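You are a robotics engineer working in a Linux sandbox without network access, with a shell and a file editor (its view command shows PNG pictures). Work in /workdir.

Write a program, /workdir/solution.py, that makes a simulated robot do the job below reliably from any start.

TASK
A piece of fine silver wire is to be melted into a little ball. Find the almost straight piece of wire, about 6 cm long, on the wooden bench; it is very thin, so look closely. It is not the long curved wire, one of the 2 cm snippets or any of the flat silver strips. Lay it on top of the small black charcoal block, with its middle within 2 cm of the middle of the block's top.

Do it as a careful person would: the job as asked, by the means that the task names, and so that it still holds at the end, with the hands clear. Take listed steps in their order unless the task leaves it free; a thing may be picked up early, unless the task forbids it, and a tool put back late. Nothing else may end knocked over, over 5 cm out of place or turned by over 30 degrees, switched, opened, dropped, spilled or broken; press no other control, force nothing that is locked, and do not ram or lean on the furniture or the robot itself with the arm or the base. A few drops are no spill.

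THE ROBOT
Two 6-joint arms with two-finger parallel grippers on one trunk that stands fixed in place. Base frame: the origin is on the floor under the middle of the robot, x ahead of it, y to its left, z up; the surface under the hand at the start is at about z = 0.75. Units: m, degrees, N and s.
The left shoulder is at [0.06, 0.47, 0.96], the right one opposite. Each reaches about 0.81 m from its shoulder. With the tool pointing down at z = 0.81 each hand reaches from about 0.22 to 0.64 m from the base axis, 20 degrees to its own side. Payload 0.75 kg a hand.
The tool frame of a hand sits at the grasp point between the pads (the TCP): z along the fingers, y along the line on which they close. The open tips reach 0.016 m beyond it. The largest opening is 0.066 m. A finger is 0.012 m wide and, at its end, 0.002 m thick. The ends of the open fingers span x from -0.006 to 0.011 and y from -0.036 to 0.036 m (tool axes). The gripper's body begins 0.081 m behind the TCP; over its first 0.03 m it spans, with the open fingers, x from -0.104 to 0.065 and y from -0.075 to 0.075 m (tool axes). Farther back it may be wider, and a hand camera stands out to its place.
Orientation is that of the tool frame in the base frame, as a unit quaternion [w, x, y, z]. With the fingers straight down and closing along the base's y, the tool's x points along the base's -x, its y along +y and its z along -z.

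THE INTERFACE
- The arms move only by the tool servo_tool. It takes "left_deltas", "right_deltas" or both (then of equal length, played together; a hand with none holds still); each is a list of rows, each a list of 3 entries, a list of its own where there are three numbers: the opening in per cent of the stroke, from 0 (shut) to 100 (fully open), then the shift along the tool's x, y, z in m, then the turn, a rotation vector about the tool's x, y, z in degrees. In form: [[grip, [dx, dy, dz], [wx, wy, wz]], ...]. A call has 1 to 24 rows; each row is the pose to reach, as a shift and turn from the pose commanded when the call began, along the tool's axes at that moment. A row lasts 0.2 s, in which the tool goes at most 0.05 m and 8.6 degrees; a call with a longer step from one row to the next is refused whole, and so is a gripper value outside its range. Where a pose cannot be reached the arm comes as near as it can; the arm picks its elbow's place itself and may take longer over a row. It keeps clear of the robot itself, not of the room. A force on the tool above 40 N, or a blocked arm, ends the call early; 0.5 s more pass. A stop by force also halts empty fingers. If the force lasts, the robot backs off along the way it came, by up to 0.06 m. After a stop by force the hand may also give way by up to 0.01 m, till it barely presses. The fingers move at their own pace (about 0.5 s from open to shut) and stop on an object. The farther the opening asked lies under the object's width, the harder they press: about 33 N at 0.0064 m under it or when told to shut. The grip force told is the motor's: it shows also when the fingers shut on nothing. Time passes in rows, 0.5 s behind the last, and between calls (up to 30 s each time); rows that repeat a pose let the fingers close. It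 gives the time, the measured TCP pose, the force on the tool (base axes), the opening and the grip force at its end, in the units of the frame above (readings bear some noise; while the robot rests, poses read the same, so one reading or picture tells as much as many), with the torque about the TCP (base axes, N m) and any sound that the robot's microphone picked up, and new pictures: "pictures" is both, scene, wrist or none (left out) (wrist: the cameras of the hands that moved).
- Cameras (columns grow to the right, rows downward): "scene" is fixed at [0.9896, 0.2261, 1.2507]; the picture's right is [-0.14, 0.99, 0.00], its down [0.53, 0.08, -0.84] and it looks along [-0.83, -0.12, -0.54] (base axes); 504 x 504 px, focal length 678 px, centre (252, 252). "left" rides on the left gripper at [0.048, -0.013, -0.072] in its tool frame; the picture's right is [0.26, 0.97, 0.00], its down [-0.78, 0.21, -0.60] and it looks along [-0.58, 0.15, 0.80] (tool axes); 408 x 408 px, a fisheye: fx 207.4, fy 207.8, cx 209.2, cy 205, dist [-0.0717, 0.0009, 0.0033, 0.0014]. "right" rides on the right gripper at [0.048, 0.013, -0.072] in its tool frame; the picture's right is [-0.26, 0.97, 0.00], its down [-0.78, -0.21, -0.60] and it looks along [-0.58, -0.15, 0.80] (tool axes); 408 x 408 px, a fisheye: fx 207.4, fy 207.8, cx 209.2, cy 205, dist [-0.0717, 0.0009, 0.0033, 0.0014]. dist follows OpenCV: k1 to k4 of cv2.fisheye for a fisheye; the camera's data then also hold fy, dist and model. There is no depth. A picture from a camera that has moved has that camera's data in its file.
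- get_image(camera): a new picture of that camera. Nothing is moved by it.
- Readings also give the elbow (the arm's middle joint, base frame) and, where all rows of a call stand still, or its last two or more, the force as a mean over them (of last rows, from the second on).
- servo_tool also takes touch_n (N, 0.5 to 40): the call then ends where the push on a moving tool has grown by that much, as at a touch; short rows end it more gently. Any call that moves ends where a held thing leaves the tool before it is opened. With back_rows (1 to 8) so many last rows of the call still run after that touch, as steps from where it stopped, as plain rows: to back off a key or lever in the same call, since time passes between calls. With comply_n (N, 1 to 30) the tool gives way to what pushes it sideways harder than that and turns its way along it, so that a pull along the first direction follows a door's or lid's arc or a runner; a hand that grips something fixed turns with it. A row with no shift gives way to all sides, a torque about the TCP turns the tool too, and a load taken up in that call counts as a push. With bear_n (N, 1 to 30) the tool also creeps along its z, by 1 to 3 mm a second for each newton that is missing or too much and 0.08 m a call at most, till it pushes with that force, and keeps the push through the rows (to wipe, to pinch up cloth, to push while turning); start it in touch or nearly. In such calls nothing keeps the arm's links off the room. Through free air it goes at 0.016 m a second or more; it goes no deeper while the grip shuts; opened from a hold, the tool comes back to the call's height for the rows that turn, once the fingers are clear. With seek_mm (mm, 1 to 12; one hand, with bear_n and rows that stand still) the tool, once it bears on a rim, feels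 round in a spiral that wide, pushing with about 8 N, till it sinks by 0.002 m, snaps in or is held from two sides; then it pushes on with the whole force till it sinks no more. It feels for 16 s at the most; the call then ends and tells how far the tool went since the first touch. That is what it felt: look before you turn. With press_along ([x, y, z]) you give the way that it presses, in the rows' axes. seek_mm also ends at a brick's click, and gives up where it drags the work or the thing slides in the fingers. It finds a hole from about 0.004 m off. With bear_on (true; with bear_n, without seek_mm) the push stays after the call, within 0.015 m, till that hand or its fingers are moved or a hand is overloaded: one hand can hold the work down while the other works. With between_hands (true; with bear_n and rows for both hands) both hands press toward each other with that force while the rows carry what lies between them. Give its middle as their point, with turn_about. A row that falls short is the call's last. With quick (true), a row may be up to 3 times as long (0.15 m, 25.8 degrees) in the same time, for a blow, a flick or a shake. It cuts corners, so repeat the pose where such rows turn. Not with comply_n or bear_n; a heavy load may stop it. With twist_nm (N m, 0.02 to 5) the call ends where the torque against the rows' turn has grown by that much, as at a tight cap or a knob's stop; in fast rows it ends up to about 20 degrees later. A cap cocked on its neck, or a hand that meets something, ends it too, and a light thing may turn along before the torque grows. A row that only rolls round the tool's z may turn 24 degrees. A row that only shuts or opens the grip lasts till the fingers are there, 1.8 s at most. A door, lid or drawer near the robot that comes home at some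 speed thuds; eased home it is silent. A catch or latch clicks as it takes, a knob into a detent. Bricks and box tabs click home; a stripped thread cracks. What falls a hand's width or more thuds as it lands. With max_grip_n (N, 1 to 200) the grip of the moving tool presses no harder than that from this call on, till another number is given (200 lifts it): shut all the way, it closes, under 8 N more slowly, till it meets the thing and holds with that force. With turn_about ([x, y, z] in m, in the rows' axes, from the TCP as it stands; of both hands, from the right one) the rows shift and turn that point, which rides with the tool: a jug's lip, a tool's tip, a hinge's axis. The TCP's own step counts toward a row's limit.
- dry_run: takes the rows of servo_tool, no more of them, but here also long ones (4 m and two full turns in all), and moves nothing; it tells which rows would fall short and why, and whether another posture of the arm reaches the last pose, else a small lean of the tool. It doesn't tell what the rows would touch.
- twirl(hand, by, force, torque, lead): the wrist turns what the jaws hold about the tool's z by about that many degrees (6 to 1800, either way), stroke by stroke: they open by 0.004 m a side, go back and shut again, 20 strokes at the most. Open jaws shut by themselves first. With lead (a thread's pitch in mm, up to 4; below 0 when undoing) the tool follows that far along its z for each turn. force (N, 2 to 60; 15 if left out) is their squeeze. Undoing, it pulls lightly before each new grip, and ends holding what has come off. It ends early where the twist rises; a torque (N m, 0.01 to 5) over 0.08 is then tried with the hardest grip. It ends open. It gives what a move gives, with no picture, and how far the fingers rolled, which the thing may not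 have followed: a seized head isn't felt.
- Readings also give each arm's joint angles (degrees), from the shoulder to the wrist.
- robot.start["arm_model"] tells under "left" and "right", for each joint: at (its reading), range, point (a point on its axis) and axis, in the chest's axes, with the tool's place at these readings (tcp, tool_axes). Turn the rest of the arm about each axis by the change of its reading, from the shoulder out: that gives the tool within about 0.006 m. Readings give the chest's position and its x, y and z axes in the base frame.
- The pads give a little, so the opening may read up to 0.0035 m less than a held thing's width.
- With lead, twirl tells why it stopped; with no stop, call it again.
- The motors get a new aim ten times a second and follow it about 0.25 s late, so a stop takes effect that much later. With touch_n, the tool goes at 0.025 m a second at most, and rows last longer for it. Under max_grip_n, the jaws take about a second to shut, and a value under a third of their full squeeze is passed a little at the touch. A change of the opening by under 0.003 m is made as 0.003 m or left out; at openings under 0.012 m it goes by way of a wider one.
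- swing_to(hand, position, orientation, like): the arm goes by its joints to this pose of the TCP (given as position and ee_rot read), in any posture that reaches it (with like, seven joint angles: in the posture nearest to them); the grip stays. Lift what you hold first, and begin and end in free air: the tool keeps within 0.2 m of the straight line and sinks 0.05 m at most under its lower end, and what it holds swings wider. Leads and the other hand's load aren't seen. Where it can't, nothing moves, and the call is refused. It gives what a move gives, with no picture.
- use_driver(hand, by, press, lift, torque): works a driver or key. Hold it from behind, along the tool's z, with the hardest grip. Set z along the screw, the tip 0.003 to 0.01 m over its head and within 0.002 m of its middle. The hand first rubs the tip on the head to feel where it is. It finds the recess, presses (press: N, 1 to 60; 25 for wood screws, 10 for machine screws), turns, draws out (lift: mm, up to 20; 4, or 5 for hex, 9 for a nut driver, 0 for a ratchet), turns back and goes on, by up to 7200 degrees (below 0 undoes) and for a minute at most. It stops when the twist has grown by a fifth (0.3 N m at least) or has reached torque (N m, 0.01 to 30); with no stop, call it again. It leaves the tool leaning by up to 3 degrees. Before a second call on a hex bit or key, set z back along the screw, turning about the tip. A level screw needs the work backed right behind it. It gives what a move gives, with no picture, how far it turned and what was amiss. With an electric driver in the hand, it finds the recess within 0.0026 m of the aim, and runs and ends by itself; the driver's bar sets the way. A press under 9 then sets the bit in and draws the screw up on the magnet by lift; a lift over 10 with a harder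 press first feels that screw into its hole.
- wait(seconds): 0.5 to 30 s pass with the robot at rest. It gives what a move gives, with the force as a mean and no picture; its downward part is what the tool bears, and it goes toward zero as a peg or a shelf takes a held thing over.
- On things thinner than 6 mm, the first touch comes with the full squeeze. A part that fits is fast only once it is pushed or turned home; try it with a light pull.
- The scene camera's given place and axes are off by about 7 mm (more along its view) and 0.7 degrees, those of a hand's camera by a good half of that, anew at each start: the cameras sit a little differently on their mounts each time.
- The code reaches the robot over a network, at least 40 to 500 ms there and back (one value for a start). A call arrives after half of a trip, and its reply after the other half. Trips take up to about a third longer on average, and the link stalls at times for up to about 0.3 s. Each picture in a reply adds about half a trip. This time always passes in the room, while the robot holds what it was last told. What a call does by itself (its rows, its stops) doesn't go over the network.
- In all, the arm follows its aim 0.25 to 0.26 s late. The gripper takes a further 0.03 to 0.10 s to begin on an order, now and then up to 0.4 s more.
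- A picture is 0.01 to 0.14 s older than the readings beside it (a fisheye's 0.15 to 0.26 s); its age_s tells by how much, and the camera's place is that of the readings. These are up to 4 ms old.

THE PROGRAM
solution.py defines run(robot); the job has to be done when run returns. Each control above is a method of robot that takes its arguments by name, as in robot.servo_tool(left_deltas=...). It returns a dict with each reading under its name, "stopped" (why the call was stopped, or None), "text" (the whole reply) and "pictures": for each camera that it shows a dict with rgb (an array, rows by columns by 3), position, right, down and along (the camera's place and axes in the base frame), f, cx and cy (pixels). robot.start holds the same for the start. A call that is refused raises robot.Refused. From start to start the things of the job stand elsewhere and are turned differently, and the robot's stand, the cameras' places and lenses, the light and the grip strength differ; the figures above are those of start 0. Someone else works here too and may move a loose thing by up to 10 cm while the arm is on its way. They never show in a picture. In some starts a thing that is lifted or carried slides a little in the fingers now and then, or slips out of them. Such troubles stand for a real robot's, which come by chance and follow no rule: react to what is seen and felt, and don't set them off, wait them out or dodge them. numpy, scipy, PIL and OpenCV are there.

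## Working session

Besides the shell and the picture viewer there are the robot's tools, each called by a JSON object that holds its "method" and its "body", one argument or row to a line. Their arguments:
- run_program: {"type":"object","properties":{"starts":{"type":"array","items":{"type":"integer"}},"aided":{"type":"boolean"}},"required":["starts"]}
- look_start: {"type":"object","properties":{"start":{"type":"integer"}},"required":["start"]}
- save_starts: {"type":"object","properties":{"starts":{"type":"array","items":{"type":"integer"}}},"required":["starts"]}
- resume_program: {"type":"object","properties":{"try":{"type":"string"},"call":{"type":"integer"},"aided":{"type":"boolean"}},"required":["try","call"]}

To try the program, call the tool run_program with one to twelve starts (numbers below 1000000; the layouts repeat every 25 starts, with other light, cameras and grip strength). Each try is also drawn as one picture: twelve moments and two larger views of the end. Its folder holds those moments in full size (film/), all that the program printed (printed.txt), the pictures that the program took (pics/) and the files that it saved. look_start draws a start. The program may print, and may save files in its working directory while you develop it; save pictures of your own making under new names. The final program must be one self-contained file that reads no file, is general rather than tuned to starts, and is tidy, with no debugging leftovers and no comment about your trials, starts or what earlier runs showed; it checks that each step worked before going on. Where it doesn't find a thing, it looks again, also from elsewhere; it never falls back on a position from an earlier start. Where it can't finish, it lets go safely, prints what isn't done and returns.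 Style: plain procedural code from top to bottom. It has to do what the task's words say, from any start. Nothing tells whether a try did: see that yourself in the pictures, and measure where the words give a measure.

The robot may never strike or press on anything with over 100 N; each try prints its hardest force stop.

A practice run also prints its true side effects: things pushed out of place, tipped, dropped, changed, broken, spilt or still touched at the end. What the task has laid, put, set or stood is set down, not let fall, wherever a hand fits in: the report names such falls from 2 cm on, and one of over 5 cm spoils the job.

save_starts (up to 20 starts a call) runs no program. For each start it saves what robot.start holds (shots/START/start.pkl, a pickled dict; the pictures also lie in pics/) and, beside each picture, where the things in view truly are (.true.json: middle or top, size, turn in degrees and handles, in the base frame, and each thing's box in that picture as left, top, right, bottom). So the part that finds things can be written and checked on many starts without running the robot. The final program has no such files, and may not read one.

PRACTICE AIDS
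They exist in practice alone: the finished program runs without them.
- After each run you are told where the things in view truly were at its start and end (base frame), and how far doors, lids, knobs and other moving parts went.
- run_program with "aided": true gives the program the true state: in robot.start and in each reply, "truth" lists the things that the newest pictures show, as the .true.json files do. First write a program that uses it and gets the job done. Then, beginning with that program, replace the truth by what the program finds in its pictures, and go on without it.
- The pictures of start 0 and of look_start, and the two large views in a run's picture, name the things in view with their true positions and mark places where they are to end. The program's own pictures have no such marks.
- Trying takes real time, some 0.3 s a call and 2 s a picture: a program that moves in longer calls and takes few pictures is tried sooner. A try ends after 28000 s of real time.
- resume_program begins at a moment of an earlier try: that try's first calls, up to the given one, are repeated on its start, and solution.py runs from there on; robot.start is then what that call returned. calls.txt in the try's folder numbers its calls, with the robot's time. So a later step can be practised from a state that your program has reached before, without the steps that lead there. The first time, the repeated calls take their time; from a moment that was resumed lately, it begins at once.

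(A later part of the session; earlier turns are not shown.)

```bash
cd /workdir; ls; cat exp_common.py; cat exp10.py
```

```text
exp1.py
exp10.py
exp11.py
exp12.py
exp2.py
exp3.py
exp4.py
exp5.py
exp6.py
exp7.py
exp8.py
exp9.py
exp_common.py
pics
runs
shots
solution.py
start0
t_tips.py
tmp
tools.py
vis.py

import pickle
LOG=[]
def read_pose(r,h='left'):
    w,x,y,z=r[h+'_ee_rot']
    return np.array(r[h+'_position'],float), Rotation.from_quat([x,y,z,w]).as_matrix()
def tool_axes(heading,lean=0,roll=0):
    return Rotation.from_euler('ZXY',[heading,roll,-lean],degrees=True).as_matrix()@np.diag([-1.,1,-1])
def find_tips(r):
    v=make_view(r['pictures']['left']); p,R=read_pose(r)
    v['at']=R.T@(v['at']-p); v['axes']=R.T@v['axes']
    lum=v['rgb'].astype('f4').mean(2); out=[]
    for k,a1,a2 in ((-1,171,93),(1,116,30.5)):
        c=project(v,np.array([0.009,k*0.033,0.015]))
        U,V=np.meshgrid(np.arange(-22,22.1,.5)+c[0],np.arange(-22,22.1,.5)+c[1])
        g=lambda o: cv2.remap(lum,(U+o[0]).astype('f4'),(V+o[1]).astype('f4'),cv2.INTER_LINEAR)
        es=[]
        for a,sgn in ((a1,1),(a2,-1)):
            d=unit(a)[:2]; n=unit(a+90*sgn)[:2]
            es.append(np.maximum(sum(g(d*t+n)-g(d*t-n) for t in range(2,14))/12,0))
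        s=np.sqrt(es[0]*es[1]); i=np.unravel_index(s.argmax(),s.shape); out.append((s[i],np.array([U[i],V[i]])))
    f=least_squares(lambda x:np.concatenate([project(v,x+[0,k*0.033,0])-b[1] for k,b in zip((-1,1),out)]),[0.009,0,0.015],x_scale=.001)
    return f.x,np.abs(f.fun).max(),min(o[0] for o in out)
S={}
def send(robot,p,R,grip,h='left',step=0.03,hold=1,n=1,**kw):
    p0,R0=S['cmd',h]; p=np.array(p,float)
    d=R0.T@(p-p0); w=Rotation.from_matrix(R0.T@R).as_rotvec(degrees=True)
    n=int(max(n,np.ceil(np.linalg.norm(d)/step),np.ceil(np.linalg.norm(w)/7)))
    rows=[[grip,list(d*min(1,(i+1)/n)),list(w*min(1,(i+1)/n))] for i in range(n+hold)]
    r=robot.servo_tool(**{h+'_deltas':rows},**kw)
    S['cmd',h]=(p,R); S['r']=r; LOG.append(r)
    if r['stopped']: print('STOPPED',r['stopped']); S['cmd',h]=read_pose(r,h)
    return r
def tip_now():
    p,R=read_pose(S['r'])
    return p+R@S['tip']+S['shift'],S['twist']@R
def look(tag=''):
    r=S['r']; v=make_view(r['pictures']['left']); p,R=read_pose(r)
    tip=p+R@S['tip']; at=v['at']; axes=v['axes']
    v['at']=tip+S['shift']+S['twist']@(at-tip); v['axes']=S['twist']@axes
    w=register(v,S['ref'],(35,12,5,3) if not S.get('reg') else (14,5,3))
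    if w is None: print('no registration'); return v
    S['reg']=True
    S['twist']=w['axes']@axes.T; S['shift']=w['at']+S['twist']@(tip-at)-tip
    r['view']=dict(at=w['at'],axes=w['axes']); r['tag']=tag
    if tag=='survey': print('look',tag,w['agree'],w['tried'],'shift',np.round(S['shift']*1000,1),'twist',np.round(Rotation.from_matrix(S['twist']).as_rotvec(degrees=True),1),'tip',np.round(tip_now()[0],4))
    return w
def goto(robot,tip,R,grip,rel=False,**kw):
    Rr=S['twist'].T@R; pr=np.array(tip)-S['shift']-Rr@S['tip']
    if rel:
        p,R1=read_pose(S['r']); pc,Rc=S['cmd','left']
        pr=pc+pr-p; Rr=Rr@R1.T@Rc
    return send(robot,pr,Rr,grip,**kw)
def begin(robot):
    r=robot.start; LOG.append(r); S['r']=r
    for h in ('left','right'): S['cmd',h]=read_pose(r,h)
    S['tip']=np.array([0.009,0,0.015]); S['shift']=np.zeros(3); S['twist']=np.eye(3)
    send(robot,[0.3,-0.38,1.05],tool_axes(0),100,h='right',step=0.045)
    r=send(robot,[0.3,0.45,1.05],tool_axes(0),100,step=0.045,pictures='scene')
    S['scene']=make_view(r['pictures']['scene']); S['ref']=grain(S['scene'])
def truth_of(name):
    for r in LOG[::-1]:
        for t in r.get('truth',[]):
            if t['name']==name: return t
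def shift_by(robot,dp,dR,grip,step=0.03,hold=1,**kw):
    p,R=read_pose(S['r'])
    d=R.T@np.array(dp,float); w=R.T@np.degrees(dR)
    n=int(max(1,np.ceil(np.linalg.norm(d)/step),np.ceil(np.linalg.norm(w)/7)))
    rows=[[grip,list(d*min(1,(i+1)/n)),list(w*min(1,(i+1)/n))] for i in range(n+hold)]
    r=robot.servo_tool(left_deltas=rows,**kw); S['r']=r; LOG.append(r)
    if r['stopped']: print('STOPPED',r['stopped'][:70])
    return r
Z3=np.zeros(3)
def toward(robot,tip,R,grip,**kw):
    Rr=S['twist'].T@R; pr=np.array(tip)-S['shift']-Rr@S['tip']; p,R1=read_pose(S['r'])
    return shift_by(robot,pr-p,Rotation.from_matrix(Rr@R1.T).as_rotvec(),grip,**kw)
def miss(tip,R):
    t,Rt=tip_now(); return t-tip,Rotation.from_matrix(Rt@R.T).as_rotvec(degrees=True)
def settle(robot,tip,R,grip,tol=0.001,ztol=0.003,atol=0.8,n=6,**kw):
    for i in range(n):
        toward(robot,tip,R,grip,**kw); e,a=miss(tip,R)
        if abs(e@R[:,1])<tol and np.linalg.norm(e[:2])<3*tol and abs(e[2])<ztol and np.abs(a).max()<atol: break
    if i==n-1: print('  settle',i+1,np.round(e*1000,1),np.round(a,1))
def snap(robot,tag=''):
    g=robot.get_image(camera='left'); r=dict(S['r']); r['pictures']=g['pictures']; r['truth']=g.get('truth',[]); S['r']=r; LOG.append(r)
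    return look(tag)
def wire_truth(r):
    return [(t['centre'],t['yaw'],t['tilt'],t['foot_top_z']) for t in r.get('truth',[]) if t['name']=='short silver wire']
def run(robot):
    try: trial(robot)
    finally: pickle.dump(LOG,open('log.pkl','wb'))
def st(r):
    w=wire_truth(r)
    return '%.1f/%4.1f z%.1f Fz%3.0f'%(r['left_finger_gap']*1000,r['left_finger_force'],r['left_position'][2]*1000-750,r['left_contact_force'][2])+(' w%d t%d'%(round(w[0][0][2]*1000-750),w[0][2]) if w else ' none')
def trial(robot):
    begin(robot)
    r=toward(robot,[0.42,0.05,0.93],tool_axes(-45,10),100,hold=3,pictures='wrist'); t=find_tips(r); S['tip']=t[0]; look('survey')
    off=None
    key=tuple(truth_of('charcoal block')['centre'][:2])
    for c_ in CASES.get(key,CASES[0]):
        lean,pre,force,press,along,unload=[c_.get(k,d) for k,d in (('lean',0),('pre',9),('force',2),('press',1),('along',0),('unload',0))]
        t=truth_of('short silver wire'); c=np.array(t['centre'],float); hd=(t['yaw']+(23.5 if t['tilt']<90 else -23.5)+150)%180-150
        at=c+(0 if off is None else off)
        toward(robot,[at[0],at[1],0.82],tool_axes(hd,lean),60)
        settle(robot,[at[0],at[1],0.785],tool_axes(hd,lean),60,tol=0.004,ztol=0.005,atol=3); v=snap(robot,'hover')
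        w=wire_candidates(v,at,0.055,1,hd+np.arange(-8,9,1.))[0]
        if w['score']<0.4 or np.linalg.norm(w['at']-at)>0.025: print('no wire',w); return
        at=w['at']; hd=w['heading']; R=tool_axes(hd+c_.get('skew',0),lean); off=at-c
        g=at+unit(hd)*(along+(-0.006 if abs(lean)<1 else -0.012 if lean<0 else 0))
        dz=0.012*np.sin(np.radians(max(0,-lean)))
        settle(robot,[g[0],g[1],0.765+dz],R,pre,step=0.01); snap(robot,'low')
        settle(robot,[g[0],g[1],0.755+dz],R,pre,step=0.005)
        for k in range(4):
            z=S['r']['left_position'][2]; r=shift_by(robot,Z3,Z3,pre,hold=5,bear_n=press)
            if z-r['left_position'][2]<0.00025 and r['left_contact_force'][2]>5: break
        out=[st(r)]
        if unload: r=shift_by(robot,[0,0,unload],Z3,pre,step=0.003); out.append(st(r))
        e,a=miss(np.array([g[0],g[1],0.75]),R); out.append('off %.1f h %.1f'%(1000*e@unit(hd+90),1000*e[2]))
        r=shift_by(robot,Z3,Z3,0,hold=0,max_grip_n=force); out.append('SHUT '+st(r))
        r=shift_by(robot,[0,0,0.010],Z3,0,step=0.005,hold=0); out.append(st(r))
        r=shift_by(robot,[0,0,0.010],Z3,0,step=0.005,hold=0); out.append(st(r))
        r=shift_by(robot,[0,0,0.03],Z3,0,step=0.005,hold=0); out.append('UP '+st(r))
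        held=r['left_finger_gap']>0.0003 or (wire_truth(r) and wire_truth(r)[0][0][2]>0.755)
        print(list(c_.values()),' | '.join(out),'HELD' if held else '')
        if held:
            settle(robot,[g[0],g[1],0.755+dz],R,0,step=0.005,tol=0.002)
            r=shift_by(robot,Z3,Z3,0,hold=5,bear_n=1)
            r=shift_by(robot,Z3,Z3,9,hold=1)
            r=shift_by(robot,[0,0,0.05],Z3,9,step=0.01,hold=2)
        r=shift_by(robot,Z3,Z3,60,hold=1,pictures='wrist')
        if not wire_truth(r): 
            r=robot.get_image(camera='scene'); LOG.append(r); print('scene',wire_truth(r))
            if not wire_truth(r): return
```

```bash
cd /workdir; cat vis.py; cat tools.py; cat shots/0/pics/*scene*.true.json | head -c 5000
```

```text
import numpy as np, cv2
from scipy.spatial.transform import Rotation
from scipy.optimize import least_squares
BENCH_Z=0.75
def turn(v): return Rotation.from_rotvec(v).as_matrix()
def make_view(p):
    axes=Rotation.from_matrix(np.array([p['right'],p['down'],p['along']],float).T).as_matrix()
    return dict(rgb=np.asarray(p['rgb']),at=np.array(p['position'],float),axes=axes,f=np.array([p['f'],p.get('fy',p['f'])]),
                c=np.array([p['cx'],p['cy']])-0.5,dist=np.array(p['dist']) if p.get('model')=='fisheye' else None)
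def project(view,P):
    q=(P-view['at'])@view['axes']
    r=np.hypot(q[...,0],q[...,1])+1e-9
    th=np.arctan2(r,q[...,2])
    if view['dist'] is None: rad=np.tan(np.minimum(th,1.4))
    else: rad=th*np.polyval(np.r_[view['dist'][::-1],1],np.minimum(th,1.6)**2)
    return q[...,:2]*(rad/r)[...,None]*view['f']+view['c']
def rays(view,uv):
    m=(np.asarray(uv,float)-view['c'])/view['f']
    r=np.hypot(m[...,0],m[...,1])+1e-9
    if view['dist'] is None: th=np.arctan(r)
    else:
        th=r
        for _ in range(12): th=r/np.polyval(np.r_[view['dist'][::-1],1],np.minimum(th,1.6)**2)
    return np.concatenate([m*(np.sin(th)/r)[...,None],np.cos(th)[...,None]],-1)@view['axes'].T
def sample(view,img,P,interp=cv2.INTER_LINEAR):
    uv=project(view,P).astype(np.float32)
    return cv2.remap(img,uv[...,0],uv[...,1],interp)
def grid(x0,x1,y0,y1,step,z=BENCH_Z):
    X,Y=np.meshgrid(np.arange(x0,x1,step),np.arange(y0,y1,step),indexing='ij')
    return np.dstack([X,Y,np.full_like(X,z)])
MAP=grid(0.2,0.75,-0.25,0.42,0.001)
def blur(a,s): return cv2.GaussianBlur(a,(0,0),s)
def disc(r): return cv2.getStructuringElement(cv2.MORPH_ELLIPSE,(2*r+1,2*r+1))
def wood_mask(view):
    lg=np.log(blur(view['rgb'].astype(np.float32),0.8)+4)
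    feat=np.dstack([lg.mean(2),lg[...,0]-lg[...,2],lg[...,1]-(lg[...,0]+lg[...,2])/2])
    s=sample(view,feat,grid(0.3,0.58,-0.08,0.24,0.004)).reshape(-1,3)
    s=s[s[:,0]>np.percentile(s[:,0],90)-0.7]
    m=np.median(s,0)
    d=feat-m
    view['feat']=feat; view['wood_colour']=m
    return ((d[...,0]>-0.5)&(d[...,0]<0.5)&(np.abs(d[...,1])<0.3)&(np.abs(d[...,2])<0.08)).astype(np.uint8)
def grain(view):
    if 'wood' not in view: view['wood']=wood_mask(view)
    inner=cv2.erode(view['wood'],disc(2)).astype(np.float32)
    uv=project(view,MAP).astype(np.float32)
    g=cv2.remap(view['feat'][...,0],uv[...,0],uv[...,1],cv2.INTER_LINEAR)
    m=(cv2.remap(inner,uv[...,0],uv[...,1],cv2.INTER_LINEAR)>0.99).astype(np.float32)
    d=MAP-view['at']; dist=np.linalg.norm(d,axis=2)
    m*=dist**2/np.abs(d[...,2])/view['f'][0]<0.0035
    sm=lambda a,s: blur(a*m,s)/(blur(m,s)+1e-4)
    h=sm(g,1.0)-sm(g,5.0)
    h=np.clip(h/np.sqrt(sm(h*h,8)+1e-5),-2,2)*m
    return h,m
def register(view,ref,reaches=(35,12,5,3),verbose=False):
    view=dict(view); at0,axes0=view['at'],view['axes']
    for reach in reaches:
        h,m=grain(view)
        half=24 if reach>8 else 16
        A=[];B=[];W=[]
        gx,gy=np.gradient(h)
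        e=half+reach
        for i in range(e,h.shape[0]-e,16):
            for j in range(e,h.shape[1]-e,16):
                box=np.s_[i-half:i+half+1,j-half:j+half+1]
                if m[box].mean()<0.6 or ref[1][box].mean()<0.5: continue
                c=cv2.matchTemplate(ref[0][i-e:i+e+1,j-e:j+e+1],h[box],cv2.TM_CCORR)/np.sqrt((h[box]**2).sum()*h[box].size*0.8)
                a,b=np.unravel_index(c.argmax(),c.shape)
                if c[a,b]<0.3 or min(a,b)==0 or max(a,b)==2*reach: continue
                caa=2*c[a,b]-c[a-1,b]-c[a+1,b]+1e-6; cbb=2*c[a,b]-c[a,b-1]-c[a,b+1]+1e-6
                da=(c[a+1,b]-c[a-1,b])/2/caa; db=(c[a,b+1]-c[a,b-1])/2/cbb
                A.append(MAP[i,j]); B.append(MAP[i,j,:2]+0.001*np.array([a+da-reach,b+db-reach])); W.append(np.sqrt([caa,cbb])*c[a,b])
        if len(A)<8: return None
        A=np.array(A);B=np.array(B);W=np.array(W); W/=np.median(W)
        local=(A-view['at'])@view['axes']
        def misses(x):
            d=local@(turn(x[3:])@axes0).T; at=at0+x[:3]
            return at[:2]+d[:,:2]*((BENCH_Z-at[2])/d[:,2:])-B
        x=np.r_[view['at']-at0,Rotation.from_matrix(view['axes']@axes0.T).as_rotvec()]
        for s in (reach*0.0004,reach*0.0002,max(reach*0.0001,0.0005)):
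            x=least_squares(lambda x:np.r_[(misses(x)*W).ravel()/s,x[:3]/0.015,x[3:]/0.08],x,loss='cauchy',x_scale=[.01]*3+[.05]*3).x
        view['at']=at0+x[:3]; view['axes']=turn(x[3:])@axes0
        err=np.linalg.norm(misses(x),axis=1)
        view['agree']=int((err<0.0015).sum()); view['tried']=len(A)
        if verbose: print(reach,len(A),view['agree'],np.round(np.median(err)*1000,2),np.round(x[:3]*1000,1),np.round(np.degrees(x[3:]),2))
    return view

WIRE_LENGTH=0.058; WIRE_BOW=0.0024
STEP=0.0005
def unit(deg): return np.array([np.cos(np.radians(deg)),np.sin(np.radians(deg)),0.0])
def line_evidence(view,centre,reach,heading,z=BENCH_Z):
    """rows across, columns along heading"""
    t=np.arange(-reach,reach+STEP/2,STEP)
    P=np.array([centre[0],centre[1],z])+t[:,None,None]*unit(heading+90)+t[None,:,None]*unit(heading)
    return P
def flat_view(view,centre,reach,z=BENCH_Z):
    t=np.arange(-reach,reach+STEP/2,STEP)
    P=np.array([centre[0],centre[1],z])+t[:,None,None]*unit(90)+t[None,:,None]*unit(0)
    lum=np.log(view['rgb'].astype(np.float32).mean(2)+6)
    if 'wood' not in view: view['wood']=wood_mask(view)
    ok=(view['feat'][...,0]>view['wood_colour'][0]-0.7).astype(np.float32)
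    return sample(view,lum,P,cv2.INTER_CUBIC),sample(view,ok,P)
def wire_candidates(view,centre,reach,count=5,headings=np.arange(-90,90,2.5),dbg=None):
    L,ok=flat_view(view,centre,reach)
    n=L.shape[0]; mid=(n-1)/2
    pixel=np.linalg.norm(view['at']-[centre[0],centre[1],BENCH_Z])/view['f'][0]
    d=int(np.clip(round(1.7*pixel/STEP),3,5))
    found=[]
    best=np.full((n,n),-9,np.float32)
    for heading in headings:
        M=cv2.getRotationMatrix2D((mid,mid),float(heading),1)
        l=cv2.warpAffine(L,M,(n,n),flags=cv2.INTER_CUBIC,borderMode=cv2.BORDER_REPLICATE)
        m=cv2.warpAffine(ok,M,(n,n))
        s=cv2.blur(l,(7,1)); a,b=np.roll(s,d,0),np.roll(s,-d,0)
        a2,b2=np.roll(s,d+3,0),np.roll(s,-d-3,0)
        lo=np.minimum(np.minimum(a,b),np.minimum(a2,b2)+0.04); hi=np.maximum(np.maximum(a,b),np.maximum(a2,b2)-0.04)
        e=np.maximum(lo-l,l-hi)
        e=cv2.dilate(e,np.ones((2,5),np.uint8))
        e=np.clip(e/0.2,0,1)*np.roll(m,d+3,0)*np.roll(m,-d-3,0)
        e=cv2.blur(e,(10,1))
        for side in (1,-1):
            def part(u,off=0): 
                return np.roll(e,(-int(round(side*WIRE_BOW*(2*u/WIRE_LENGTH)**2/STEP))+off,-int(round(u/STEP))),(0,1))
            parts=[part(u) for u in (np.arange(12)-5.5)*WIRE_LENGTH/12]
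            thirds=[sum(parts[i:i+3])/3 for i in range(0,12,3)]
            on=0.5*sum(thirds)/4+0.5*np.minimum.reduce(thirds)
            beside=(np.roll(on,6,0)+np.roll(on,-6,0)+np.roll(on,9,0)+np.roll(on,-9,0))/4
            beyond=np.maximum(*[cv2.dilate((part(k*0.0335)+part(k*0.0385))/2,np.ones((3,1),np.uint8)) for k in (1,-1)])
            score=on-beside-0.5*np.maximum(beyond-beside,0)
            for _ in range(3):
                i,j=np.unravel_index(score.argmax(),score.shape)
                p=np.array([centre[0],centre[1],BENCH_Z])+(i-mid)*STEP*unit(heading+90)+(j-mid)*STEP*unit(heading)
                found.append(dict(score=float(score[i,j]),at=p,heading=heading,side=side,on=float(on[i,j]),beyond=float(beyond[i,j])))
                score[max(i-8,0):i+8,max(j-60,0):j+60]=-9
    found.sort(key=lambda w:-w['score']); out=[]
    for w in found:
        if all(abs((w['at']-o['at'])@unit(o['heading']+90))>0.005 or np.linalg.norm(w['at']-o['at'])>0.04 for o in out): out.append(w)
        if len(out)==count: break
    return out
import json,pickle,numpy as np,cv2
def truth(s):
    out={}
    for c in ['scene','left','right']:
        for t in json.load(open(f'shots/{s}/pics/000_{c}.true.json'))['things']:
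            out.setdefault(t['name'],t)
    return out
def load(s): return pickle.load(open(f'shots/{s}/start.pkl','rb'))
def save(n,rgb): cv2.imwrite(n,np.ascontiguousarray(rgb[...,::-1]) if rgb.ndim==3 else rgb)
def project(p,P):
    P=np.asarray(P,float); d=P-p['position']
    x=d@p['right']; y=d@p['down']; z=d@p['along']
    if p.get('model')=='fisheye':
        r=np.hypot(x,y)+1e-12; th=np.arctan2(r,z); k=p['dist']; t2=th*th
        td=th*(1+t2*(k[0]+t2*(k[1]+t2*(k[2]+t2*k[3]))))
        return p['cx']+p['f']*td*x/r, p['cy']+p['fy']*td*y/r
    return p['cx']+p['f']*x/z, p['cy']+p.get('fy',p['f'])*y/z
def top(p,x0,x1,y0,y1,res,z=0.75):
    X,Y=np.meshgrid(np.arange(x1,x0,-res),np.arange(y1,y0,-res),indexing='ij')
    u,v=project(p,np.dstack([X,Y,X*0+z]))
    return cv2.remap(p['rgb'],(u-.5).astype('f4'),(v-.5).astype('f4'),cv2.INTER_CUBIC)
def sheet(ims,n,name,scale=1):
    ims=[cv2.resize(np.ascontiguousarray(i if i.ndim==3 else np.dstack([i]*3)),None,fx=scale,fy=scale,interpolation=cv2.INTER_CUBIC) for i in ims]
    H=max(i.shape[0] for i in ims); W=max(i.shape[1] for i in ims)
    ims=[np.pad(i,((0,H-i.shape[0]),(0,W-i.shape[1]),(0,0))) for i in ims]
    while len(ims)%n: ims.append(ims[0]*0)
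    save(name,np.vstack([np.hstack(ims[i:i+n]) for i in range(0,len(ims),n)]))
def log(run): return pickle.load(open(f'runs/{run}/log.pkl','rb'))
{"time_s": 0.0, "things": [{"name": "short silver wire", "centre": [0.541, 0.146, 0.75], "size": [0.054, 0.024, 0.001], "yaw": -90.0, "tilt": 0, "foot_top_z": [0.75, 0.751], "box": [204, 422, 261, 434]}, {"name": "charcoal block", "centre": [0.501, 0.057, 0.76], "size": [0.07, 0.034, 0.02], "yaw": 32.0, "tilt": 0, "foot_top_z": [0.75, 0.77], "box": [130, 351, 182, 417]}, {"name": "torch igniter button", "centre": [0.585, -0.075, 0.897], "handles": [[0.585, -0.075, 0.902]], "moves": "slides", "axis": [0.0, 0.0, -1.0], "now": -0.0, "shut_open": [0.0, 0.005]}, {"name": "torch gas knob", "centre": [0.585, -0.1, 0.875], "handles": [[0.585, -0.101, 0.875]], "moves": "turns", "axis": [0.0, -1.0, 0.0], "pivot": [0.585, -0.094, 0.875], "now": 0.0, "shut_open": [0.0, 120.0]}, {"name": "third hand jaw", "centre": [0.58, 0.339, 0.826], "moves": "turns", "axis": [0.96, 0.28, 0.0], "pivot": [0.578, 0.346, 0.823], "now": -0.0, "shut_open": [0.0, 10.0], "box": [417, 421, 504, 430]}, {"name": "third hand arm", "centre": [0.59, 0.301, 0.818], "handles": [[0.584, 0.326, 0.819]], "moves": "turns", "axis": [-0.96, -0.28, 0.0], "pivot": [0.6, 0.269, 0.819], "now": 0.0, "shut_open": [-25.0, 50.0], "box": [347, 419, 504, 445]}, {"name": "third hand swivel", "centre": [0.61, 0.271, 0.818], "moves": "turns", "axis": [0.0, 0.0, 1.0], "pivot": [0.61, 0.272, 0.816], "now": 0.0, "shut_open": [-80.0, 80.0], "box": [360, 440, 377, 462]}, {"name": "butane blowtorch", "centre": [0.585, -0.059, 0.821], "size": [0.093, 0.062, 0.143], "yaw": -90.0, "tilt": 0, "foot_top_z": [0.75, 0.893], "box": [0, 325, 42, 452]}, {"name": "soldering block", "centre": [0.408, 0.456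, 0.786], "size": [0.14, 0.1, 0.013], "yaw": -69.0, "tilt": 0, "foot_top_z": [0.779, 0.792], "box": [459, 313, 504, 387]}, {"name": "narrow silver ring", "centre": [0.515, -0.18, 0.756], "size": [0.02, 0.02, 0.005], "yaw": -90.0, "tilt": 0, "foot_top_z": [0.754, 0.759]}, {"name": "brass tweezers arm", "centre": [0.439, 0.227, 0.755], "moves": "turns", "axis": [0.0, 0.0, -1.0], "pivot": [0.41, 0.193, 0.755], "now": -0.0, "shut_open": [0.0, 4.0], "box": [294, 339, 365, 396]}, {"name": "blackened silver ring", "centre": [0.51, -0.212, 0.757], "size": [0.02, 0.02, 0.007], "yaw": -90.0, "tilt": 0, "foot_top_z": [0.754, 0.761]}, {"name": "steel bench block", "centre": [0.35, -0.3, 0.76], "size": [0.1, 0.1, 0.02], "yaw": -86.0, "tilt": 0, "foot_top_z": [0.75, 0.77]}, {"name": "thin silver offcut", "centre": [0.447, 0.086, 0.75], "size": [0.026, 0.011, 0.0], "yaw": -90.0, "tilt": 0, "foot_top_z": [0.75, 0.75], "box": [183, 356, 207, 360]}, {"name": "brass tweezers", "centre": [0.44, 0.221, 0.755], "size": [0.134, 0.006, 0.01], "yaw": 46.0, "tilt": 0, "foot_top_z": [0.75, 0.76], "box": [279, 328, 359, 399]}, {"name": "short silver offcut", "centre": [0.394, 0.228, 0.75], "size": [0.028, 0.007, 0.0], "yaw": -90.0, "tilt": 0, "foot_top_z": [0.75, 0.75], "box": [314, 337, 338, 343]}]}
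```

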